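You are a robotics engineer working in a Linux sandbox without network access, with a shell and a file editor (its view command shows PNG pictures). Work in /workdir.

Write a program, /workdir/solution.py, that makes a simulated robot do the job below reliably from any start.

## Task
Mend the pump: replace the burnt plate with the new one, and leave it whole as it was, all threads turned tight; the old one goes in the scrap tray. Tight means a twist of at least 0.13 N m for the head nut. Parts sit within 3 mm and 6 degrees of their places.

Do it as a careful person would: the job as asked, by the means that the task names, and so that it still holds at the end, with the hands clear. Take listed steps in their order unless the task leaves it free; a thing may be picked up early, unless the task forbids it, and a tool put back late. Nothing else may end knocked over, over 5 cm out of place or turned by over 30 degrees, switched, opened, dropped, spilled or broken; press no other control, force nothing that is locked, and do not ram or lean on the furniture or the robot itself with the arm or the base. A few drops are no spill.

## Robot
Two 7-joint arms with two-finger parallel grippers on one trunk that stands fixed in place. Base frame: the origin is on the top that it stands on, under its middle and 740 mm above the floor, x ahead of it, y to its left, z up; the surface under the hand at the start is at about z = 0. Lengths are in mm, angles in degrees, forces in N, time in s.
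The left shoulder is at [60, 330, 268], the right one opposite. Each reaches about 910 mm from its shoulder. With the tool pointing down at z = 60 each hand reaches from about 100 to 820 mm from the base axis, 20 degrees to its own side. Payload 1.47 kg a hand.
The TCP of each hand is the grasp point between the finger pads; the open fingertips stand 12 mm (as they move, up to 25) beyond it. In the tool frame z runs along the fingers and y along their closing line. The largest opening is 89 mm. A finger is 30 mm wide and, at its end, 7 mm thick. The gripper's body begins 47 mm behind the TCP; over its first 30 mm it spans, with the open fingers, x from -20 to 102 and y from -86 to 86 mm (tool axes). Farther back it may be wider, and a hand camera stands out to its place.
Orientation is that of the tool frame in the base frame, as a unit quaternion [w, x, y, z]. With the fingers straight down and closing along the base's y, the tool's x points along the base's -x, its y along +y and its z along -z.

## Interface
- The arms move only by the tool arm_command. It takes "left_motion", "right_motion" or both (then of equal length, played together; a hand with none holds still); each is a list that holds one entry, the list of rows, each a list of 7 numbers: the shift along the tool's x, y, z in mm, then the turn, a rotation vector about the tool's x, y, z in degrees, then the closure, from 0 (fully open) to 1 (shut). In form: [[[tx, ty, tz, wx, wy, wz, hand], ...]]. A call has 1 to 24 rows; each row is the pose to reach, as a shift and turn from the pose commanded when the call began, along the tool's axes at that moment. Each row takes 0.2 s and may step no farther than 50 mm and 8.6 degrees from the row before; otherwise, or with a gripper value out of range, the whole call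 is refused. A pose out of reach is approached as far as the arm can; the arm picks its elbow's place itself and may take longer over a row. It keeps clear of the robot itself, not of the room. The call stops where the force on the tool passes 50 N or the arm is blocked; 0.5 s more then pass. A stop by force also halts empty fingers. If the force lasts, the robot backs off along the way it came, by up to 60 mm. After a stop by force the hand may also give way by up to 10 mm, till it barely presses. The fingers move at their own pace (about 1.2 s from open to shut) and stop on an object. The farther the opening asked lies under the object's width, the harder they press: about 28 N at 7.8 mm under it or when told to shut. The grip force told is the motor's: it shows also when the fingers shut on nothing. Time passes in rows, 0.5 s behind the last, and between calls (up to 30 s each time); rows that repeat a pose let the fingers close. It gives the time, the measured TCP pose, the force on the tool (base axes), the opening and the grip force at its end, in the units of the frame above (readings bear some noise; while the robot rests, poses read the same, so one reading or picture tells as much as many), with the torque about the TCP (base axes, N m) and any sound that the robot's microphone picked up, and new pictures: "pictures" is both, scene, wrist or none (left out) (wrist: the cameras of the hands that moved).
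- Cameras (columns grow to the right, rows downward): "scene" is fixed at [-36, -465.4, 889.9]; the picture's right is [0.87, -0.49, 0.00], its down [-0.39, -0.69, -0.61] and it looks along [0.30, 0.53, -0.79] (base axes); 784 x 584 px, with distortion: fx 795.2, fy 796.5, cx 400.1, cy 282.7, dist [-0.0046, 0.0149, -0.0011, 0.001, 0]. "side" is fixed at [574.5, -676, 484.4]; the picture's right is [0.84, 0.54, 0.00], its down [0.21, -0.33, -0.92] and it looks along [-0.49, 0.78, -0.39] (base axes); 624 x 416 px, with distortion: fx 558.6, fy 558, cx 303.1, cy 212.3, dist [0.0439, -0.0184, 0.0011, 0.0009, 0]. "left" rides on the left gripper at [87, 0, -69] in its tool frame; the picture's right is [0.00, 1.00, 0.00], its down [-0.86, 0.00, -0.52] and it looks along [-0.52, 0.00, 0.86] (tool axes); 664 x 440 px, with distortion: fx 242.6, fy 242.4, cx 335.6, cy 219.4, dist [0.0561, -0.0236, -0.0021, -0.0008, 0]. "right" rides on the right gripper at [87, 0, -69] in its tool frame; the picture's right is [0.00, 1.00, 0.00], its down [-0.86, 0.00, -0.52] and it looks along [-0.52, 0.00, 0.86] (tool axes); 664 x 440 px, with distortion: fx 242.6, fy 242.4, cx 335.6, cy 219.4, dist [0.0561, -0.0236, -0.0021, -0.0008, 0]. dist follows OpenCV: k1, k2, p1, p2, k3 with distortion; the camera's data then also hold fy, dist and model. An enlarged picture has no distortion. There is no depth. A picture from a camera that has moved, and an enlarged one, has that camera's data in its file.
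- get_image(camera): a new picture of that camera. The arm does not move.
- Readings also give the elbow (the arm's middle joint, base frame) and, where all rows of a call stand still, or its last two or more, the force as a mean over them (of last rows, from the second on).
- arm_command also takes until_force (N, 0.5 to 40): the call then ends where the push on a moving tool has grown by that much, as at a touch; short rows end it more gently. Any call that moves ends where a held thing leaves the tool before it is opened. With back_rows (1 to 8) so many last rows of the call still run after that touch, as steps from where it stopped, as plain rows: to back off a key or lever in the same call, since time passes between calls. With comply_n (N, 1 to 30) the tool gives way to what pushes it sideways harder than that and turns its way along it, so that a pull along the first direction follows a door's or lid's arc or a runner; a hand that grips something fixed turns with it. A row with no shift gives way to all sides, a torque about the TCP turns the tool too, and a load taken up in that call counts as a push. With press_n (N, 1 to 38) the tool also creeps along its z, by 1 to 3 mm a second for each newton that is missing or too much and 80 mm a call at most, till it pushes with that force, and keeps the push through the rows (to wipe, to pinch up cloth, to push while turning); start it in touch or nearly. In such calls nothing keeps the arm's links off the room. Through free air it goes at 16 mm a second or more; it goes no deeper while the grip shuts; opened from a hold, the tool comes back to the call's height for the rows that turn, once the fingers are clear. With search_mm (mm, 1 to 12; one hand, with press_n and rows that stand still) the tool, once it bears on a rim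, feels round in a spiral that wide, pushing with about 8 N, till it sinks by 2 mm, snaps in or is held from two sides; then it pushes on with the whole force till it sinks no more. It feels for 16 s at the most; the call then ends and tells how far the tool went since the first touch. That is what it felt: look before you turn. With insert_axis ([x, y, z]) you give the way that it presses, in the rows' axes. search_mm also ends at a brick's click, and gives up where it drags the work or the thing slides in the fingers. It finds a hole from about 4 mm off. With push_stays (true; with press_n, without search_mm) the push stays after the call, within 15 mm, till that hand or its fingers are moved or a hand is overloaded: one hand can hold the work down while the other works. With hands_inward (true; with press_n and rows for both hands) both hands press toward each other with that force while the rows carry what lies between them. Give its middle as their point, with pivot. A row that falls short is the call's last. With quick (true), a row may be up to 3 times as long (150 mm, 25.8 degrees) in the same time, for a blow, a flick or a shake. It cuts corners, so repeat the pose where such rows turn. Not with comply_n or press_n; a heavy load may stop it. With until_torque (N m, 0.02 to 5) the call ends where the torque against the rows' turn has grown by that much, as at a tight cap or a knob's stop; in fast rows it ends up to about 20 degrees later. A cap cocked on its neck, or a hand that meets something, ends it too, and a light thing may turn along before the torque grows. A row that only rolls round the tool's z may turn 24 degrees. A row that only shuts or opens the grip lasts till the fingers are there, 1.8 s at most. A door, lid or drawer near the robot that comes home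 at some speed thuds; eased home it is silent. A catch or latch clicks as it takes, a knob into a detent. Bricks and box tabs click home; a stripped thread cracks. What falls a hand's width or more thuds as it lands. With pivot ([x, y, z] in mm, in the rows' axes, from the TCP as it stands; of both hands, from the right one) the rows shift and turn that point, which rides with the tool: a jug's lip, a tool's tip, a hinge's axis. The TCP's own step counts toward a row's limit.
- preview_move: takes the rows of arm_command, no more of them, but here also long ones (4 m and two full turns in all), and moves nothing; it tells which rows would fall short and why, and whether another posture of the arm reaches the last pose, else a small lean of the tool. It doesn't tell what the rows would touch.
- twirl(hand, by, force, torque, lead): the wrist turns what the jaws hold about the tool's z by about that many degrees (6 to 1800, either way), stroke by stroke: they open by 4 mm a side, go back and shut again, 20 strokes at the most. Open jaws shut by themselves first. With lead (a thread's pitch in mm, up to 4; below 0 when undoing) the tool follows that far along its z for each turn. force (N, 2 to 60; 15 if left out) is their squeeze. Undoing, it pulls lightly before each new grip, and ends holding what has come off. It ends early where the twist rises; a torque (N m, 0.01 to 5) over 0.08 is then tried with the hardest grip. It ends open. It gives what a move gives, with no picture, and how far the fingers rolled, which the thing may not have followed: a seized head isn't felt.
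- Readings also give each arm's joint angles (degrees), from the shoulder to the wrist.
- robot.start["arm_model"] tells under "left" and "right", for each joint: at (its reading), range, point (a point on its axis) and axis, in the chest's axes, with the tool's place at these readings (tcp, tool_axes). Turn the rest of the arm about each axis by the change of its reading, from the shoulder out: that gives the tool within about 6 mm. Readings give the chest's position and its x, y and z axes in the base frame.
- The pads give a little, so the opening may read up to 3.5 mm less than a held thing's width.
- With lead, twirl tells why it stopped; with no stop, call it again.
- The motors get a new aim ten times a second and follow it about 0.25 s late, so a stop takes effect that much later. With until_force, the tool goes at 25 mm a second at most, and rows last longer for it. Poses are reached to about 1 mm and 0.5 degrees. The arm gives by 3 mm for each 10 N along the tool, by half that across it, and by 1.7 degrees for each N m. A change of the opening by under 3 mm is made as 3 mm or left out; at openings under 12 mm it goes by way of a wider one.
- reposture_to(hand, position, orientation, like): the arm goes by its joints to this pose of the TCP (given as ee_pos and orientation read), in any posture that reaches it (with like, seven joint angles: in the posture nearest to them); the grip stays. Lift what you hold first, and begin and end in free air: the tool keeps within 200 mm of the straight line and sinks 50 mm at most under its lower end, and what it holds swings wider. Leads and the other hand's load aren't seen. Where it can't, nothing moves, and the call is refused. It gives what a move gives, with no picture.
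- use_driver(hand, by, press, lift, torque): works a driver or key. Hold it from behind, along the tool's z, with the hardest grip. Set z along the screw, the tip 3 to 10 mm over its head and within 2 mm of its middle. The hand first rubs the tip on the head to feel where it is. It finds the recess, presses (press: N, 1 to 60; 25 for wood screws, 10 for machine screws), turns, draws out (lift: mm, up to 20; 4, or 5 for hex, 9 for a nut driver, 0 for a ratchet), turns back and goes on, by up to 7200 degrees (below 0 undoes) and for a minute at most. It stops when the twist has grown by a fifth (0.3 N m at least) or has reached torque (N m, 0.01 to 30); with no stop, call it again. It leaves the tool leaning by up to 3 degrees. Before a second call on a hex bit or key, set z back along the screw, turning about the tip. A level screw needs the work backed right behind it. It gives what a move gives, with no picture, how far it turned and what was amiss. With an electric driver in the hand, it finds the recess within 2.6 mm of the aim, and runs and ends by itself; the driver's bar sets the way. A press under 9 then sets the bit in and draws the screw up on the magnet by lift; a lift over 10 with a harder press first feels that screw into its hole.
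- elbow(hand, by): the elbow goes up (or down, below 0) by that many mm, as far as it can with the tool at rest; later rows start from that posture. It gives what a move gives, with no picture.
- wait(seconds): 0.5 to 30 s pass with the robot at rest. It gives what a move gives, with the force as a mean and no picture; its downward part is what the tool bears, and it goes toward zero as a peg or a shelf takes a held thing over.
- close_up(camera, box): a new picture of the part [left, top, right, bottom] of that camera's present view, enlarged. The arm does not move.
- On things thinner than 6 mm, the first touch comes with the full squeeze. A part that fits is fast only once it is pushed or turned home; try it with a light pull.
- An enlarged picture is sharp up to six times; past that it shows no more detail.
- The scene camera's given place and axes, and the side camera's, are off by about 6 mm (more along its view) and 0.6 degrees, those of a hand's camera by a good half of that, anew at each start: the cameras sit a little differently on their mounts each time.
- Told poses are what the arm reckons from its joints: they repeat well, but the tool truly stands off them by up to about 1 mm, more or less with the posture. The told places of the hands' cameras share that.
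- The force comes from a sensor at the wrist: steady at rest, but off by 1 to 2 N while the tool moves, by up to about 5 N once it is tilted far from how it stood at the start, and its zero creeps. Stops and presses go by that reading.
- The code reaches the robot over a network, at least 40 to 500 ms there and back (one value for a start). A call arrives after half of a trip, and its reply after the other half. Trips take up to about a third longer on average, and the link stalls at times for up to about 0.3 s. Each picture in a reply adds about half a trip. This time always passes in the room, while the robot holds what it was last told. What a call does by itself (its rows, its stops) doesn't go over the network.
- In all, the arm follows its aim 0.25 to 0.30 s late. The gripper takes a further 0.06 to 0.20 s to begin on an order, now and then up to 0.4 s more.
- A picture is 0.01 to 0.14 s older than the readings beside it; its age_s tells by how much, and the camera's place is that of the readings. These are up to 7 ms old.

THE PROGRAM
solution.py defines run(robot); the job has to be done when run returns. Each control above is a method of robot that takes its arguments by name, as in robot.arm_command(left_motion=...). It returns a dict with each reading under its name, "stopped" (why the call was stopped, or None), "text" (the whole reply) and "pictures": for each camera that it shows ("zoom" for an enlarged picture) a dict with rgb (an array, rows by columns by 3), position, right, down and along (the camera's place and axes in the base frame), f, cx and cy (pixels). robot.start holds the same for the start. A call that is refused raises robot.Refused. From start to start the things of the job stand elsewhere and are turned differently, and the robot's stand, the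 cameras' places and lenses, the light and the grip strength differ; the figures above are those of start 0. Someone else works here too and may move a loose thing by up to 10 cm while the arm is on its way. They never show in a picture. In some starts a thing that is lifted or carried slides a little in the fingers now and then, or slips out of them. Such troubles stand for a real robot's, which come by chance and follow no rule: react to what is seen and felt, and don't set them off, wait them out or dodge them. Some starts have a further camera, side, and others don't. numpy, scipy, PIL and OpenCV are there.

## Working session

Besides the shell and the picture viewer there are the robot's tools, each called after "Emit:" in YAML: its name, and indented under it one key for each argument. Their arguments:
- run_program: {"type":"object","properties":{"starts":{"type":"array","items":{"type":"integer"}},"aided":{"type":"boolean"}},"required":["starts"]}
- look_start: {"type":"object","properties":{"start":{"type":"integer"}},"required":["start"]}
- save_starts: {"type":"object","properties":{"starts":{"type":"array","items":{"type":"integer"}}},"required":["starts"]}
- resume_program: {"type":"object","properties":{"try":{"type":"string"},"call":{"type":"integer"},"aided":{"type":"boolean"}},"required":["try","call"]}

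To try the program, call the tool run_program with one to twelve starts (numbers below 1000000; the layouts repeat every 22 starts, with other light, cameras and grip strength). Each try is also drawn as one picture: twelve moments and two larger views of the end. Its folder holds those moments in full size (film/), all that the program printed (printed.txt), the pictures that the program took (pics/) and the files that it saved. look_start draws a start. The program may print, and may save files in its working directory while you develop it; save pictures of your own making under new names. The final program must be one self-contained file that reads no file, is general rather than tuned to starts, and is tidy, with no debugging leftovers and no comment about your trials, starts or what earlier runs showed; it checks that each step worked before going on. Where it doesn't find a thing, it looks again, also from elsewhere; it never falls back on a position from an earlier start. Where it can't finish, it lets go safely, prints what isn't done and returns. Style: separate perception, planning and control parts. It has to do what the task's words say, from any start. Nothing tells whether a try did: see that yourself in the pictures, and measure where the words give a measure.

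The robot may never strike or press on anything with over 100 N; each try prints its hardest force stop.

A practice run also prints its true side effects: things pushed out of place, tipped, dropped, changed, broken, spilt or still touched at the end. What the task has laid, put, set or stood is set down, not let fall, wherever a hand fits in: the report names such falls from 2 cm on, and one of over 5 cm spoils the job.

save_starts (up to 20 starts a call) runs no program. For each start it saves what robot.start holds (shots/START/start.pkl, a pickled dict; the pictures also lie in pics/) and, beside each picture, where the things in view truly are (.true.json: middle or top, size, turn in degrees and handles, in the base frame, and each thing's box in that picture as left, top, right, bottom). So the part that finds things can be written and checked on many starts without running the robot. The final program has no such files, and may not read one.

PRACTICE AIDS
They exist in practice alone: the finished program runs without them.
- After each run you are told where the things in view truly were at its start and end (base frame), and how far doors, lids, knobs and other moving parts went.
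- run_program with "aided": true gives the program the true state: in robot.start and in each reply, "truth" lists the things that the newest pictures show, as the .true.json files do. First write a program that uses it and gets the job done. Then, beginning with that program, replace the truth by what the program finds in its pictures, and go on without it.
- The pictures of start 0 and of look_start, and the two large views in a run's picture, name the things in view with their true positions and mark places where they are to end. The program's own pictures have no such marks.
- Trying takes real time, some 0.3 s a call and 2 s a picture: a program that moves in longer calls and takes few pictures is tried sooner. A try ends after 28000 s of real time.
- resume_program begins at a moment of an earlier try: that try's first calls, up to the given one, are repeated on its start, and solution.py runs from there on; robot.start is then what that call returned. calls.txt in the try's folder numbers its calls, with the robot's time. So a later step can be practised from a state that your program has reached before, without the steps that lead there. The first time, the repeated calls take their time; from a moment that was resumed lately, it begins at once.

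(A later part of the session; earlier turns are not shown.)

Emit:
run_program:
  starts: [43,28,22,23,32,40,26,29,24,33,36,30]

```text
start 43: the program ran to its end; ended at 1878 s after 856 calls; force stops 0; side effects: none; picture: runs/019_start43/film.png
truly, at the start (base frame, mm): new plate middle [79.0, -189.0, 5.0], turned 48.0 degrees; finned cylinder head middle [200.0, -220.0, 106.0], turned -90.0 degrees; red air shroud middle [200.0, -220.0, 133.0], turned -90.0 degrees; head nut middle [167.0, -173.0, 133.0], turned -90.0 degrees; head nut middle [233.0, -173.0, 133.0], turned -90.0 degrees; head nut middle [167.0, -267.0, 133.0], turned -90.0 degrees; head nut middle [233.0, -267.0, 133.0], turned -90.0 degrees; burnt plate middle [200.0, -220.0, 85.0], turned -90.0 degrees; scrap top [251.0, 125.0, 4.0], turned -70.0 degrees; pump leaflet middle [528.0, -222.0, 133.0], turned -81.0 degrees; scrap tray middle [251.0, 125.0, 11.0], turned -70.0 degrees
truly, at the end (base frame, mm): new plate middle [199.0, -221.0, 85.0], turned 90.0 degrees; finned cylinder head middle [199.0, -221.0, 106.0], turned -90.0 degrees; red air shroud middle [200.0, -221.0, 133.0], turned -90.0 degrees; head nut middle [167.0, -173.0, 133.0], turned 20.0 degrees; head nut middle [233.0, -173.0, 133.0], turned 124.0 degrees; head nut middle [167.0, -267.0, 133.0], turned -5.0 degrees; head nut middle [233.0, -267.0, 133.0], turned -71.0 degrees; burnt plate middle [251.0, 127.0, 9.0], turned -70.0 degrees; scrap top [251.0, 125.0, 4.0], turned -70.0 degrees
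While bringing the third nut aside: the arm cannot reach there.
The first nut is tight at 0.21 N m.
The second nut is tight at 0.20 N m.
The third nut is tight at 0.24 N m.
The fourth nut is tight at 0.21 N m.
The pump is mended, and the burnt plate is in the scrap tray.

start 28: the program ran to its end; ended at 1464 s after 680 calls; force stops 0; side effects: none; picture: runs/019_start28/film.png
truly, at the start (base frame, mm): new plate middle [101.0, -196.0, 5.0], turned 127.0 degrees; finned cylinder head middle [200.0, -70.0, 106.0], turned -90.0 degrees; red air shroud middle [200.0, -70.0, 133.0], turned -90.0 degrees; head nut middle [167.0, -23.0, 133.0], turned -90.0 degrees; head nut middle [233.0, -23.0, 133.0], turned -90.0 degrees; head nut middle [167.0, -117.0, 133.0], turned -90.0 degrees; head nut middle [233.0, -117.0, 133.0], turned -90.0 degrees; burnt plate middle [200.0, -70.0, 85.0], turned -90.0 degrees; scrap top [83.0, 155.0, 4.0], turned -101.0 degrees; pump leaflet middle [573.0, -24.0, 133.0], turned -91.0 degrees
truly, at the end (base frame, mm): new plate middle [200.0, -70.0, 85.0], turned -90.0 degrees; finned cylinder head middle [200.0, -70.0, 106.0], turned -91.0 degrees; red air shroud middle [200.0, -70.0, 133.0], turned -91.0 degrees; head nut middle [167.0, -23.0, 133.0], turned -87.0 degrees; head nut middle [233.0, -23.0, 133.0], turned -97.0 degrees; head nut middle [167.0, -117.0, 133.0], turned -93.0 degrees; head nut middle [233.0, -117.0, 133.0], turned 138.0 degrees; burnt plate middle [79.0, 145.0, 9.0], turned -102.0 degrees; scrap top [83.0, 155.0, 4.0], turned -101.0 degrees
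truly, parts that move: small parts box lid turns from 0 (shut) to 150 (open) degrees: -0 at the start, -0 to -0 on the way, -0 at the end
While getting the new plate within reach: the arm fell short of a pose.
The first nut is tight at 0.28 N m.
The second nut is tight at 0.22 N m.
The third nut is tight at 0.21 N m.
The fourth nut is tight at 0.23 N m.
The pump is mended, and the burnt plate is in the scrap tray.

start 22: the program ran to its end; ended at 740 s after 416 calls; force stops 0; side effects: none; picture: runs/019_start22/film.png
truly, at the start (base frame, mm): new plate middle [184.0, -221.0, 5.0], turned -135.0 degrees; finned cylinder head middle [200.0, -70.0, 106.0], turned -90.0 degrees; red air shroud middle [200.0, -70.0, 133.0], turned -90.0 degrees; head nut middle [167.0, -23.0, 133.0], turned -90.0 degrees; head nut middle [233.0, -23.0, 133.0], turned -90.0 degrees; head nut middle [167.0, -117.0, 133.0], turned -90.0 degrees; head nut middle [233.0, -117.0, 133.0], turned -90.0 degrees; burnt plate middle [200.0, -70.0, 85.0], turned -90.0 degrees; scrap top [213.0, 283.0, 4.0], turned -104.0 degrees; pump leaflet middle [468.0, 98.0, 133.0], turned -78.0 degrees
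truly, at the end (base frame, mm): new plate middle [292.0, -249.0, 5.0], turned -135.0 degrees; finned cylinder head middle [440.0, -295.0, 16.0], turned -151.0 degrees; red air shroud middle [140.0, 95.0, 11.0], turned -150.0 degrees; head nut middle [365.0, -145.0, 8.0], turned 60.0 degrees; head nut middle [335.0, -86.0, 8.0], turned -180.0 degrees; head nut middle [410.0, -189.0, 8.0], turned 60.0 degrees; head nut middle [305.0, 79.0, 8.0], turned 60.0 degrees; burnt plate middle [20.0, 170.0, 5.0], turned -150.0 degrees; scrap top [213.0, 283.0, 4.0], turned -104.0 degrees
truly, parts that move: small parts box lid turns from 0 (shut) to 150 (open) degrees: -0 at the start, -0 to -0 on the way, -0 at the end
While bringing the first nut aside: the arm cannot reach there.
While bringing the fourth nut aside: the arm cannot reach there.
While bringing the cylinder head aside: it has slid in the fingers.
While bringing the burnt plate to the scrap tray: the arm cannot reach there.
While bringing the burnt plate to the scrap tray: the arm cannot reach there.
While bringing the burnt plate to the scrap tray: the arm cannot reach there.
While bringing the burnt plate to the scrap tray: the arm cannot reach there.
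While bringing the burnt plate to the scrap tray: the arm cannot reach there.
While bringing the burnt plate to the scrap tray: the arm cannot reach there.
While bringing the burnt plate to the scrap tray: the arm cannot reach there.
While bringing the burnt plate to the scrap tray: the arm cannot reach there.
While bringing the burnt plate to the scrap tray: the arm cannot reach there.
While bringing the burnt plate to the scrap tray: the arm cannot reach there.
While bringing the burnt plate to the scrap tray: the arm cannot reach there.
Not done. Gave up while bringing the burnt plate to the scrap tray: it did not work after several tries.

start 23: the program ran to its end; ended at 1601 s after 793 calls; force stops 0; side effects: none; picture: runs/019_start23/film.png
truly, at the start (base frame, mm): new plate middle [104.0, -653.0, 5.0], turned -36.0 degrees; finned cylinder head middle [200.0, -470.0, 106.0], turned -90.0 degrees; red air shroud middle [200.0, -470.0, 133.0], turned -90.0 degrees; head nut middle [167.0, -423.0, 133.0], turned -90.0 degrees; head nut middle [233.0, -423.0, 133.0], turned -90.0 degrees; head nut middle [167.0, -517.0, 133.0], turned -90.0 degrees; head nut middle [233.0, -517.0, 133.0], turned -90.0 degrees; burnt plate middle [200.0, -470.0, 85.0], turned -90.0 degrees; scrap top [170.0, -162.0, 4.0], turned -80.0 degrees; red-handled valve middle [266.0, 39.0, 38.0], turned -90.0 degrees; push-in gauge middle [217.0, 39.0, 32.0], turned -90.0 degrees; push-in coupler middle [272.0, 93.0, 40.0], turned -90.0 degrees; white flow valve middle [211.0, 93.0, 35.0], turned -90.0 degrees; bronze silencer middle [162.0, 39.0, 36.0], turned -90.0 degrees; push-in coupler middle [272.0, 147.0, 40.0], turned -90.0 degrees; black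 end cap middle [162.0, 93.0, 23.0], turned -90.0 degrees
truly, at the end (base frame, mm): new plate middle [200.0, -471.0, 85.0], turned 90.0 degrees; finned cylinder head middle [199.0, -471.0, 106.0], turned -90.0 degrees; red air shroud middle [199.0, -470.0, 133.0], turned -90.0 degrees; head nut middle [167.0, -423.0, 133.0], turned -77.0 degrees; head nut middle [233.0, -423.0, 133.0], turned 114.0 degrees; head nut middle [167.0, -517.0, 133.0], turned -95.0 degrees; head nut middle [233.0, -517.0, 133.0], turned -81.0 degrees; burnt plate middle [159.0, -149.0, 9.0], turned 100.0 degrees; scrap top [170.0, -162.0, 4.0], turned -80.0 degrees
While bringing the shroud aside: the arm cannot reach there.
While bringing the cylinder head aside: the arm cannot reach there.
While bringing the cylinder head aside: the arm cannot reach there.
While bringing the burnt plate to the scrap tray: the arm cannot reach there.
While bringing the cylinder head to its seat: it did not come to rest at the right height.
While bringing the cylinder head to its seat: it did not come to rest at the right height.
While bringing the cylinder head to its seat: the arm was stopped on its way.
While bringing the shroud to its seat: the arm cannot reach there.
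The first nut is tight at 0.22 N m.
The second nut is tight at 0.22 N m.
The third nut is tight at 0.21 N m.
The fourth nut is tight at 0.25 N m.
The pump is mended, and the burnt plate is in the scrap tray.

start 32: the program ran to its end; ended at 1352 s after 637 calls; force stops 0; side effects: none; picture: runs/019_start32/film.png
truly, at the start (base frame, mm): new plate middle [197.0, -367.0, 5.0], turned 64.0 degrees; finned cylinder head middle [250.0, -220.0, 106.0], turned -90.0 degrees; red air shroud middle [250.0, -220.0, 133.0], turned -90.0 degrees; head nut middle [217.0, -173.0, 133.0], turned -90.0 degrees; head nut middle [283.0, -173.0, 133.0], turned -90.0 degrees; head nut middle [217.0, -267.0, 133.0], turned -90.0 degrees; head nut middle [283.0, -267.0, 133.0], turned -90.0 degrees; burnt plate middle [250.0, -220.0, 85.0], turned -90.0 degrees; scrap top [228.0, 115.0, 4.0], turned -113.0 degrees; pump leaflet middle [546.0, -66.0, 133.0], turned -103.0 degrees; scrap tray middle [228.0, 115.0, 11.0], turned -113.0 degrees
truly, at the end (base frame, mm): new plate middle [643.0, -409.0, 5.0], turned 151.0 degrees; finned cylinder head middle [371.0, 65.0, 16.0], turned -120.0 degrees; red air shroud middle [476.0, -399.0, 11.0], turned 150.0 degrees; head nut middle [385.0, -339.0, 8.0], turned -30.0 degrees; head nut middle [161.0, -71.0, 8.0], turned 30.0 degrees; head nut middle [355.0, -130.0, 8.0], turned -90.0 degrees; head nut middle [356.0, -70.0, 8.0], turned -150.0 degrees; burnt plate middle [229.0, 120.0, 9.0], turned -114.0 degrees; scrap top [228.0, 115.0, 4.0], turned -113.0 degrees
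The new plate is not where it was; looking for it.
While getting the new plate within reach: the new plate is not to be found.
The new plate is not where it was; looking for it.
While bringing the new plate to its seat: the new plate is not to be found.
The new plate is not where it was; looking for it.
While bringing the new plate to its seat: the new plate is not to be found.
The new plate is not where it was; looking for it.
While bringing the new plate to its seat: the new plate is not to be found.
The new plate is not where it was; looking for it.
While bringing the new plate to its seat: the new plate is not to be found.
The new plate is not where it was; looking for it.
While bringing the new plate to its seat: the new plate is not to be found.
The new plate is not where it was; looking for it.
While bringing the new plate to its seat: the new plate is not to be found.
The new plate is not where it was; looking for it.
While bringing the new plate to its seat: the new plate is not to be found.
The new plate is not where it was; looking for it.
While bringing the new plate to its seat: the new plate is not to be found.
The new plate is not where it was; looking for it.
While bringing the new plate to its seat: the new plate is not to be found.
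The new plate is not where it was; looking for it.
While bringing the new plate to its seat: the new plate is not to be found.
The new plate is not where it was; looking for it.
While bringing the new plate to its seat: the new plate is not to be found.
The new plate is not where it was; looking for it.
While bringing the new plate to its seat: the new plate is not to be found.
Not done. Gave up while bringing the new plate to its seat: it did not work after several tries.

start 40: the program ran to its end; ended at 1475 s after 720 calls; force stops 0; side effects: none; picture: runs/019_start40/film.png
truly, at the start (base frame, mm): new plate middle [113.0, -213.0, 5.0], turned -176.0 degrees; finned cylinder head middle [200.0, -70.0, 106.0], turned -90.0 degrees; red air shroud middle [200.0, -70.0, 133.0], turned -90.0 degrees; head nut middle [167.0, -23.0, 133.0], turned -90.0 degrees; head nut middle [233.0, -23.0, 133.0], turned -90.0 degrees; head nut middle [167.0, -117.0, 133.0], turned -90.0 degrees; head nut middle [233.0, -117.0, 133.0], turned -90.0 degrees; burnt plate middle [200.0, -70.0, 85.0], turned -90.0 degrees; scrap top [258.0, 245.0, 4.0], turned -116.0 degrees; pump leaflet middle [571.0, -38.0, 133.0], turned -89.0 degrees
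truly, at the end (base frame, mm): new plate middle [200.0, -69.0, 85.0], turned -90.0 degrees; finned cylinder head middle [200.0, -70.0, 106.0], turned -90.0 degrees; red air shroud middle [199.0, -70.0, 133.0], turned -90.0 degrees; head nut middle [167.0, -23.0, 133.0], turned -83.0 degrees; head nut middle [233.0, -23.0, 133.0], turned -96.0 degrees; head nut middle [167.0, -117.0, 133.0], turned -91.0 degrees; head nut middle [233.0, -117.0, 133.0], turned -131.0 degrees; burnt plate middle [257.0, 243.0, 9.0], turned -116.0 degrees; scrap top [258.0, 245.0, 4.0], turned -116.0 degrees; small parts box lid middle [-323.0, -940.0, 201.0], turned to -0.0 degrees (shut 0.0, open 150.0)
truly, parts that move: small parts box lid turns from 0 (shut) to 150 (open) degrees: -0 at the start, -0 to -0 on the way, -0 at the end
While getting the new plate within reach: the arm fell short of a pose.
While bringing the second nut aside: the arm was stopped on its way.
While bringing the cylinder head aside: it has slid in the fingers.
The new plate is not where it was; looking for it.
The first nut is tight at 0.21 N m.
While bringing the second nut to its seat: the arm cannot reach there.
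The second nut is tight at 0.21 N m.
The third nut is tight at 0.22 N m.
The fourth nut is tight at 0.21 N m.
The pump is mended, and the burnt plate is in the scrap tray.

start 26: the program ran to its end; ended at 1856 s after 966 calls; force stops 0; side effects: none; picture: runs/019_start26/film.png
truly, at the start (base frame, mm): new plate middle [173.0, -682.0, 5.0], turned -101.0 degrees; finned cylinder head middle [200.0, -470.0, 106.0], turned -90.0 degrees; red air shroud middle [200.0, -470.0, 133.0], turned -90.0 degrees; head nut middle [167.0, -423.0, 133.0], turned -90.0 degrees; head nut middle [233.0, -423.0, 133.0], turned -90.0 degrees; head nut middle [167.0, -517.0, 133.0], turned -90.0 degrees; head nut middle [233.0, -517.0, 133.0], turned -90.0 degrees; burnt plate middle [200.0, -470.0, 85.0], turned -90.0 degrees; scrap top [169.0, -179.0, 4.0], turned -93.0 degrees; red-handled valve middle [265.0, 39.0, 38.0], turned -90.0 degrees; push-in coupler middle [272.0, 93.0, 40.0], turned -90.0 degrees; push-in coupler middle [272.0, 147.0, 40.0], turned -90.0 degrees; push-in gauge middle [217.0, 39.0, 32.0], turned -90.0 degrees; white flow valve middle [211.0, 93.0, 35.0], turned -90.0 degrees; red-handled valve middle [265.0, 201.0, 38.0], turned -90.0 degrees; bronze silencer middle [162.0, 39.0, 36.0], turned -90.0 degrees
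truly, at the end (base frame, mm): new plate middle [199.0, -470.0, 85.0], turned 90.0 degrees; finned cylinder head middle [200.0, -470.0, 106.0], turned -90.0 degrees; red air shroud middle [200.0, -470.0, 133.0], turned -90.0 degrees; head nut middle [167.0, -423.0, 133.0], turned -76.0 degrees; head nut middle [266.0, -423.0, 9.0], turned 118.0 degrees; head nut middle [289.0, -665.0, 8.0], turned 59.0 degrees; head nut middle [233.0, -517.0, 133.0], turned -79.0 degrees; burnt plate middle [170.0, -178.0, 9.0], turned 86.0 degrees; scrap top [169.0, -179.0, 4.0], turned -93.0 degrees
While bringing the second nut aside: the second nut has slipped out.
While bringing the second nut aside: the second nut has slipped out.
While bringing the second nut aside: the second nut has slipped out.
While bringing the second nut aside: the second nut has slipped out.
While bringing the second nut aside: the second nut has slipped out.
While bringing the second nut aside: the second nut has slipped out.
While bringing the new plate to its seat: the arm cannot reach there.
While bringing the cylinder head to its seat: the jaws did not close on it.
The cylinder head is not where it was; looking for it.
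The first nut is tight at 0.21 N m.
The second nut is tight at 0.21 N m.
While bringing the third nut to its seat: the arm was stopped on its way.
While bringing the third nut to its seat: no hand can get at it.
While bringing the third nut to its seat: no hand can get at it.
While bringing the third nut to its seat: no hand can get at it.
While bringing the third nut to its seat: no hand can get at it.
While bringing the third nut to its seat: no hand can get at it.
While bringing the third nut to its seat: no hand can get at it.
While bringing the third nut to its seat: no hand can get at it.
While bringing the third nut to its seat: no hand can get at it.
While bringing the third nut to its seat: no hand can get at it.
While bringing the third nut to its seat: no hand can get at it.
While bringing the third nut to its seat: no hand can get at it.
Not done. Gave up while bringing the third nut to its seat: it did not work after several tries.

start 29: the program ran to its end; ended at 1543 s after 750 calls; force stops 0; side effects: none; picture: runs/019_start29/film.png
truly, at the start (base frame, mm): new plate middle [321.0, -645.0, 5.0], turned 104.0 degrees; finned cylinder head middle [200.0, -470.0, 106.0], turned -90.0 degrees; red air shroud middle [200.0, -470.0, 133.0], turned -90.0 degrees; head nut middle [167.0, -423.0, 133.0], turned -90.0 degrees; head nut middle [233.0, -423.0, 133.0], turned -90.0 degrees; head nut middle [167.0, -517.0, 133.0], turned -90.0 degrees; head nut middle [233.0, -517.0, 133.0], turned -90.0 degrees; burnt plate middle [200.0, -470.0, 85.0], turned -90.0 degrees; scrap top [182.0, -203.0, 4.0], turned -89.0 degrees; red-handled valve middle [265.0, 39.0, 38.0], turned -90.0 degrees; push-in gauge middle [217.0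, 39.0, 32.0], turned -90.0 degrees; push-in coupler middle [272.0, 93.0, 40.0], turned -90.0 degrees; white flow valve middle [211.0, 93.0, 35.0], turned -90.0 degrees; push-in coupler middle [272.0, 147.0, 40.0], turned -90.0 degrees; bronze silencer middle [162.0, 39.0, 36.0], turned -90.0 degrees; black end cap middle [162.0, 93.0, 23.0], turned -90.0 degrees
truly, at the end (base frame, mm): new plate middle [200.0, -471.0, 85.0], turned 90.0 degrees; finned cylinder head middle [200.0, -470.0, 106.0], turned -89.0 degrees; red air shroud middle [200.0, -470.0, 133.0], turned -89.0 degrees; head nut middle [167.0, -423.0, 133.0], turned -75.0 degrees; head nut middle [233.0, -423.0, 133.0], turned 115.0 degrees; head nut middle [167.0, -517.0, 133.0], turned -94.0 degrees; head nut middle [233.0, -517.0, 133.0], turned -82.0 degrees; burnt plate middle [181.0, -202.0, 9.0], turned 77.0 degrees; scrap top [182.0, -203.0, 4.0], turned -89.0 degrees
While bringing the burnt plate to the scrap tray: the arm cannot reach there.
The new plate is not where it was; looking for it.
The first nut is tight at 0.18 N m.
The second nut is tight at 0.21 N m.
The third nut is tight at 0.21 N m.
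The fourth nut is tight at 0.22 N m.
The pump is mended, and the burnt plate is in the scrap tray.

start 24: the program ran to its end; ended at 1624 s after 744 calls; force stops 0; side effects: none; picture: runs/019_start24/film.png
truly, at the start (base frame, mm): new plate middle [138.0, -533.0, 5.0], turned -85.0 degrees; finned cylinder head middle [250.0, -420.0, 106.0], turned -90.0 degrees; red air shroud middle [250.0, -420.0, 133.0], turned -90.0 degrees; head nut middle [217.0, -373.0, 133.0], turned -90.0 degrees; head nut middle [283.0, -373.0, 133.0], turned -90.0 degrees; head nut middle [217.0, -467.0, 133.0], turned -90.0 degrees; head nut middle [283.0, -467.0, 133.0], turned -90.0 degrees; burnt plate middle [250.0, -420.0, 85.0], turned -90.0 degrees; scrap top [191.0, -170.0, 4.0], turned -57.0 degrees; red-handled valve middle [315.0, 89.0, 38.0], turned -90.0 degrees; pump leaflet middle [508.0, -234.0, 133.0], turned -93.0 degrees; push-in gauge middle [267.0, 89.0, 32.0], turned -90.0 degrees; push-in coupler middle [322.0, 143.0, 40.0], turned -90.0 degrees; bronze silencer middle [212.0, 89.0, 36.0], turned -90.0 degrees; white flow valve middle [261.0, 143.0, 35.0], turned -90.0 degrees; push-in coupler middle [322.0, 197.0, 40.0], turned -90.0 degrees
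truly, at the end (base frame, mm): new plate middle [250.0, -421.0, 85.0], turned -90.0 degrees; finned cylinder head middle [250.0, -421.0, 106.0], turned -90.0 degrees; red air shroud middle [250.0, -421.0, 133.0], turned -90.0 degrees; head nut middle [217.0, -373.0, 133.0], turned 12.0 degrees; head nut middle [283.0, -373.0, 133.0], turned 133.0 degrees; head nut middle [217.0, -467.0, 133.0], turned -16.0 degrees; head nut middle [283.0, -467.0, 133.0], turned 116.0 degrees; burnt plate middle [194.0, -168.0, 9.0], turned -55.0 degrees; scrap top [191.0, -170.0, 4.0], turned -57.0 degrees
While bringing the burnt plate to the scrap tray: the arm cannot reach there.
The first nut is tight at 0.20 N m.
The second nut is tight at 0.21 N m.
The third nut is tight at 0.21 N m.
The fourth nut is not where it was; looking for it.
The fourth nut is tight at 0.23 N m.
The pump is mended, and the burnt plate is in the scrap tray.

start 33: the program ran to its end; ended at 1810 s after 754 calls; force stops 0; side effects: none; picture: runs/019_start33/film.png
truly, at the start (base frame, mm): new plate middle [258.0, -471.0, 5.0], turned 38.0 degrees; finned cylinder head middle [250.0, -270.0, 106.0], turned -90.0 degrees; red air shroud middle [250.0, -270.0, 133.0], turned -90.0 degrees; head nut middle [217.0, -223.0, 133.0], turned -90.0 degrees; head nut middle [283.0, -223.0, 133.0], turned -90.0 degrees; head nut middle [217.0, -317.0, 133.0], turned -90.0 degrees; head nut middle [283.0, -317.0, 133.0], turned -90.0 degrees; burnt plate middle [250.0, -270.0, 85.0], turned -90.0 degrees; scrap top [207.0, 92.0, 4.0], turned -125.0 degrees; pump leaflet middle [507.0, -66.0, 133.0], turned -107.0 degrees; scrap tray middle [207.0, 92.0, 11.0], turned -125.0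 degrees; red-handled valve middle [315.0, 239.0, 38.0], turned -90.0 degrees; push-in gauge middle [267.0, 239.0, 32.0], turned -90.0 degrees; bronze silencer middle [212.0, 239.0, 36.0], turned -90.0 degrees; push-in coupler middle [322.0, 293.0, 40.0], turned -90.0 degrees; white flow valve middle [261.0, 293.0, 35.0], turned -90.0 degrees
truly, at the end (base frame, mm): new plate middle [250.0, -270.0, 85.0], turned 90.0 degrees; finned cylinder head middle [249.0, -271.0, 106.0], turned -90.0 degrees; red air shroud middle [250.0, -271.0, 133.0], turned -90.0 degrees; head nut middle [217.0, -223.0, 133.0], turned 116.0 degrees; head nut middle [283.0, -223.0, 133.0], turned -75.0 degrees; head nut middle [217.0, -317.0, 133.0], turned -93.0 degrees; head nut middle [283.0, -317.0, 133.0], turned -91.0 degrees; burnt plate middle [206.0, 90.0, 9.0], turned -125.0 degrees; scrap top [207.0, 92.0, 4.0], turned -125.0 degrees
While bringing the shroud to its seat: the jaws did not close on it.
While bringing the shroud to its seat: the arm cannot reach there.
The shroud is not where it was; looking for it.
The first nut is tight at 0.22 N m.
The second nut is tight at 0.21 N m.
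The third nut is tight at 0.21 N m.
The fourth nut is tight at 0.24 N m.
The pump is mended, and the burnt plate is in the scrap tray.

start 36: the program ran to its end; ended at 1644 s after 761 calls; force stops 0; side effects: none; picture: runs/019_start36/film.png
truly, at the start (base frame, mm): new plate middle [269.0, -348.0, 5.0], turned 173.0 degrees; finned cylinder head middle [200.0, -170.0, 106.0], turned -90.0 degrees; red air shroud middle [200.0, -170.0, 133.0], turned -90.0 degrees; head nut middle [167.0, -123.0, 133.0], turned -90.0 degrees; head nut middle [233.0, -123.0, 133.0], turned -90.0 degrees; head nut middle [167.0, -217.0, 133.0], turned -90.0 degrees; head nut middle [233.0, -217.0, 133.0], turned -90.0 degrees; burnt plate middle [200.0, -170.0, 85.0], turned -90.0 degrees; scrap top [201.0, 109.0, 4.0], turned -92.0 degrees; pump leaflet middle [491.0, -39.0, 133.0], turned -91.0 degrees; scrap tray middle [201.0, 109.0, 11.0], turned -92.0 degrees
truly, at the end (base frame, mm): new plate middle [201.0, -170.0, 85.0], turned -90.0 degrees; finned cylinder head middle [200.0, -170.0, 106.0], turned -90.0 degrees; red air shroud middle [201.0, -170.0, 133.0], turned -90.0 degrees; head nut middle [167.0, -123.0, 133.0], turned -90.0 degrees; head nut middle [233.0, -123.0, 133.0], turned 133.0 degrees; head nut middle [167.0, -217.0, 133.0], turned 12.0 degrees; head nut middle [233.0, -217.0, 133.0], turned 119.0 degrees; burnt plate middle [202.0, 107.0, 9.0], turned -92.0 degrees; scrap top [201.0, 109.0, 4.0], turned -92.0 degrees
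While bringing the cylinder head aside: it has slid in the fingers.
While bringing the new plate to its seat: the hand met something on its way down.
The new plate is not where it was; looking for it.
The first nut is tight at 0.23 N m.
The second nut is tight at 0.22 N m.
The third nut is tight at 0.21 N m.
The fourth nut is tight at 0.22 N m.
The pump is mended, and the burnt plate is in the scrap tray.

start 30: the program ran to its end; ended at 1484 s after 757 calls; force stops 1, the hardest at 50 N; side effects: none; picture: runs/019_start30/film.png
truly, at the start (base frame, mm): new plate middle [344.0, -382.0, 5.0], turned -114.0 degrees; finned cylinder head middle [200.0, -170.0, 106.0], turned -90.0 degrees; red air shroud middle [200.0, -170.0, 133.0], turned -90.0 degrees; head nut middle [167.0, -123.0, 133.0], turned -90.0 degrees; head nut middle [233.0, -123.0, 133.0], turned -90.0 degrees; head nut middle [167.0, -217.0, 133.0], turned -90.0 degrees; head nut middle [233.0, -217.0, 133.0], turned -90.0 degrees; burnt plate middle [200.0, -170.0, 85.0], turned -90.0 degrees; scrap top [150.0, 159.0, 4.0], turned -106.0 degrees; pump leaflet middle [553.0, -190.0, 133.0], turned -90.0 degrees
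truly, at the end (base frame, mm): new plate middle [200.0, -169.0, 85.0], turned -90.0 degrees; finned cylinder head middle [200.0, -169.0, 106.0], turned -90.0 degrees; red air shroud middle [200.0, -169.0, 133.0], turned -90.0 degrees; head nut middle [167.0, -123.0, 133.0], turned -94.0 degrees; head nut middle [233.0, -123.0, 133.0], turned 133.0 degrees; head nut middle [167.0, -217.0, 133.0], turned 11.0 degrees; head nut middle [233.0, -217.0, 133.0], turned -1.0 degrees; burnt plate middle [149.0, 158.0, 9.0], turned -94.0 degrees; scrap top [150.0, 159.0, 4.0], turned -106.0 degrees
While bringing the burnt plate to the scrap tray: it did not come to rest at the right height.
While bringing the cylinder head to its seat: it has slid in the fingers.
The first nut is tight at 0.21 N m.
The second nut is tight at 0.22 N m.
The third nut is tight at 0.21 N m.
The fourth nut is tight at 0.24 N m.
The pump is mended, and the burnt plate is in the scrap tray.
```

```bash
cd /workdir; python3 dev/v.py 019_start22 s | head -8; n=$(python3 dev/v.py 019_start22 s | grep -m1 put_in_tray | cut -d' ' -f1); python3 dev/v.py 019_start22 $((n-3)) $((n+14)) 290 -J
```

```text
104 !! SETBACK in set_down the arm cannot reach there
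278 !! SETBACK in set_down the arm cannot reach there
329 !! SETBACK in set_down it has slid in the fingers
354 !! SETBACK in put_in_tray the arm cannot reach there
358 !! SETBACK in put_in_tray the arm cannot reach there
362 !! SETBACK in put_in_tray the arm cannot reach there
366 !! SETBACK in put_in_tray the arm cannot reach there
370 !! SETBACK in put_in_tray the arm cannot reach there
351 arm r t657 11 [22.1 -0.1 -106. 0 0 0 0.5] {uf: 18.0} p [199.8,-72.3,215.2] hd 90.4 F [-0.1,-1.1,-5.6] Tz 0.01 w 51.9 J [49,-45,7,158,14,57,-42] ez 512 
 # 353 held BURNT_PLATE exp [199.7 -71.12 188.03 90.43 0.31] diff [0.85 -0.3 0.52 -0.63 0.54 -0.03] [0.93,0.93,0.68] 
>> put_in_tray burnt plate
354 preview right hand would fall short: row 5,6 (row 5: the arm would meet the other arm; short by 18.0 mm and 1.0 degrees; another posture of the arm reaches the last pose)
!! SETBACK in put_in_tray the arm cannot reach there
!! SETBACK in carry the arm cannot reach there
355 arm r t661 7 [11. 10.1 -43.7 -3.3 -11.4 30.3 0.5] p [210.2,-69.4,259.9] hd 60.3 F [0.0,-1.2,-5.8] Tz 0.01 w 51.9 J [38,-37,18,143,11,73,-11] ez 532 
 # 357 held BURNT_PLATE exp [208.69 -72.82 233.43 60.2 12.62] diff [0.05 0.1 -0.25 -0.19 -0.14 0.05] [0.9,0.9,0.67] 
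>> put_in_tray burnt plate
358 preview right hand would fall short: row 5 (row 5: the arm would meet the other arm; short by 8.0 mm and 1.0 degrees; another posture of the arm reaches the last pose)
!! SETBACK in put_in_tray the arm cannot reach there
!! SETBACK in carry the arm cannot reach there
359 arm r t665 3 [-0.7 0.2 -0.3 0.1 0.1 0.3 0.5] p [210.5,-71.0,259.8] hd 59.8 F [-0.4,-1.0,-5.7] Tz 0.0 w 51.9 J [51,-36,7,143,4,72,-4] ez 537 
 # 361 held BURNT_PLATE exp [208.73 -74.01 233.36 59.94 12.34] diff [-0.12 0.06 0.34 0.12 0.03 -0.05] [0.93,0.67,0.92] 
>> put_in_tray burnt plate
362 preview right hand would fall short: row 4,5,6 (row 4: the arm would meet the other arm; short by 15.0 mm and 4.0 degrees; another posture of the arm reaches the last pose)
!! SETBACK in put_in_tray the arm cannot reach there
!! SETBACK in carry the arm cannot reach there
363 arm r t669 3 [0.4 0 -0.1 -0.4 -0.1 0 0.5] p [210.4,-70.9,260.2] hd 59.8 F [0.0,-1.2,-5.5] Tz 0.0 w 51.9 J [51,-36,7,143,4,72,-4] ez 536 
 # 365 held BURNT_PLATE exp [208.72 -74.1 234.02 59.8 12.35] diff [-0.22 -0.12 0.03 -0.14 0.09 -0.02] [0.91,0.65,0.58] 
>> put_in_tray burnt plate
366 preview right hand would fall short: row 5,6 (row 5: the arm would meet the other arm; short by 32.0 mm and 1.0 degrees; another posture of the arm reaches the last pose)
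!! SETBACK in put_in_tray the arm cannot reach there
!! SETBACK in carry the arm cannot reach there
367 arm r t672 3 [0.4 0 0 0.1 -0.1 0 0.5] p [211.0,-70.4,260.4] hd 59.8 F [-0.3,-1.4,-5.6] Tz 0.01 w 51.9 J [51,-35,7,143,4,72,-4] ez 537 
 # 369 held BURNT_PLATE exp [209.22 -73.94 234.2 59.78 12.45] diff [0.56 0.12 0.07 -0.09 -0.04 0.01] [0.92,0.65,0.58] 
>> put_in_tray burnt plate
```

```bash
cd /workdir; grep "# search" runs/019_start32/log.txt | head -12; python3 dev/v.py 019_start32 52 80 210 | grep -v search; ls runs/019_start32/*.png | head
```

```text
  # search PUMP [ 247. -216.    0.   90.    0.] 0.39
  # search NEW_PLATE [ 196. -363.    0.   66.    0.] 0.32
  # search TRAY [229. 120.   0.  66.   0.] 0.66
  # search NEW_PLATE [ 276.74 -225.29    0.    104.04    0.  ] 0.0
  # search NEW_PLATE [ 270.65 -242.35    0.     84.04    0.  ] 0.0
  # search NEW_PLATE [ 199.84 -227.89    0.    149.04    0.  ] 0.03
  # search NEW_PLATE [ 246.14 -292.7     0.      4.04    0.  ] 0.0
  # search NEW_PLATE [ 277.8  -241.38    0.     74.04    0.  ] 0.0
  # search NEW_PLATE [ 233.03 -237.38    0.      9.04    0.  ] 0.0
  # search NEW_PLATE [ 237.01 -274.91    0.     -0.96    0.  ] 0.0
  # search NEW_PLATE [ 222.01 -209.77    0.      4.04    0.  ] 0.0
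  # search NEW_PLATE [ 233.96 -240.06    0.     -5.96    0.  ] 0.0
52 arm r t120 11 [35.7 0.5 96.2 0.1 0.1 -0.1 1.] {uf: 8.0} p [203.0,-424.1,43.6] hd 3.9 F [0.0,0.0,0.1] Tz 0.01 w 0.0 ez 557 
53 arm r t122 7 [2.1 -0.2 8.9 0.2 0 -0.1 1.] {uf: 4.0} p [202.2,-424.3,37.3] hd 4.1 F [-0.2,-0.6,0.2] Tz 0.01 w 0.0 ez 559 ["STOP 7: touch's line,as far along as the tool got"]
54 arm r t125 12 [85.7 61.5 -31.3 0 0 0 1.] {'press_n': 10.0} p [296.1,-479.3,35.6] hd 4.0 F [-4.4,3.5,17.3] Tz 0.14 w 0.0 ez 561 
55 arm r t127 4 [-36.6 -0.2 -104.3 0 0 0 1.] p [295.4,-479.3,140.2] hd 3.9 F [0.2,0.0,-5.4] Tz 0.01 w 0.0 ez 563 
 # 56 rest NEW_PLATE exp [292.23 -421.92 0 64.04 0.] diff None [0.04] 
>> find_again new plate
57 arm r t131 11 [-64.1 -56.7 -178.9 0.9 19.9 3.9 1.] p [292.3,-424.5,330.2] hd -0.1 F [-0.1,0.0,-5.3] Tz 0.0 w 0.0 ez 510 
60 arm r t136 11 [59.9 -152.7 1.8 -0.6 -0.2 0 1.] p [351.4,-271.0,330.3] hd 0.3 F [0.1,-0.2,-5.2] Tz 0.0 w 0.0 ez 535 
63 arm r t143 18 [-0.8 300.6 1.5 0.2 0.1 0.3 1.] p [351.2,-572.6,328.6] hd -0.5 F [0.1,0.0,-5.4] Tz 0.0 w 0.0 ez 559 
66 arm r t148 12 [-112.4 -149.6 -1.9 0.1 -0.1 -0.5 1.] p [239.7,-421.7,331.7] hd 0.0 F [0.1,-0.1,-5.3] Tz 0.0 w 0.0 ez 477 
69 arm r t154 13 [202.4 -0.2 1.1 -0.3 0.1 0 1.] p [442.8,-421.2,329.7] hd 0.3 F [-0.1,-0.1,-5.4] Tz 0.0 w 0.0 ez 564 
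!! SETBACK in find_again the new plate is not to be found
!! SETBACK in drag the new plate is not to be found
<< grasp 1.1 ('right',array([0 ,0 ,24.34,0 ,180.]))
>> unscrew first nut
72 arm r t161 19 [-222.3 -250.6 119.4 0.2 0.2 -44.5 0.7] p [218.8,-170.6,210.1] hd 44.5 F [-0.1,0.0,0.0] Tz 0.0 w 28.1 ez 472 ['heard: thud']
 # 74 rest NUT exp [218.35 -172.49 125. 90.3 0.] diff [0.03 0.09 0.31 0 0.01 -0.] [0.67] 
75 arm r t164 5 [0 0 0 0 0 119.4 0.7] p [218.5,-170.6,210.5] hd -74.8 F [0.2,-0.2,0.2] Tz 0.0 w 28.1 ez 419 
76 arm r t166 2 [1.8 1.1 30.8 -0.3 0 0.3 0.7] p [218.3,-173.1,179.7] hd -75.0 F [0.2,-0.1,0.2] Tz 0.0 w 28.1 ez 421 
77 arm r t168 3 [-0.5 0 25. 0.1 0.2 0.1 0.7] {uf: 8.0} p [218.4,-172.5,154.9] hd -75.0 F [0.0,0.1,-0.1] Tz 0.0 w 28.1 ez 424 
78 arm r t170 1 [0 0 0 0 0 0 0.9] p [217.7,-172.8,154.7] hd -74.9 F [-2.3,-0.5,0.5] Tz 0.02 w 18.9 ez 424 
79 arm r t173 10 [0 0 -1. 0 0 120 0.9] p [218.4,-172.6,155.6] hd 165.2 F [0.3,-0.8,0.6] Tz 0.01 w 16.8 ez 495 
80 arm r t176 12 [0 0 0 0 0 -119.6 0.7] p [218.0,-172.4,155.7] hd -75.7 F [0.2,-0.1,0.2] Tz 0.0 w 28.4 ez 422 
runs/019_start32/film.png
runs/019_start32/v251_rest.png
runs/019_start32/v409_rest.png
runs/019_start32/v428_rest.png
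runs/019_start32/v447_rest.png
runs/019_start32/v466_rest.png
runs/019_start32/v485_rest.png
runs/019_start32/v504_rest.png
runs/019_start32/v523_rest.png
runs/019_start32/v542_rest.png
```

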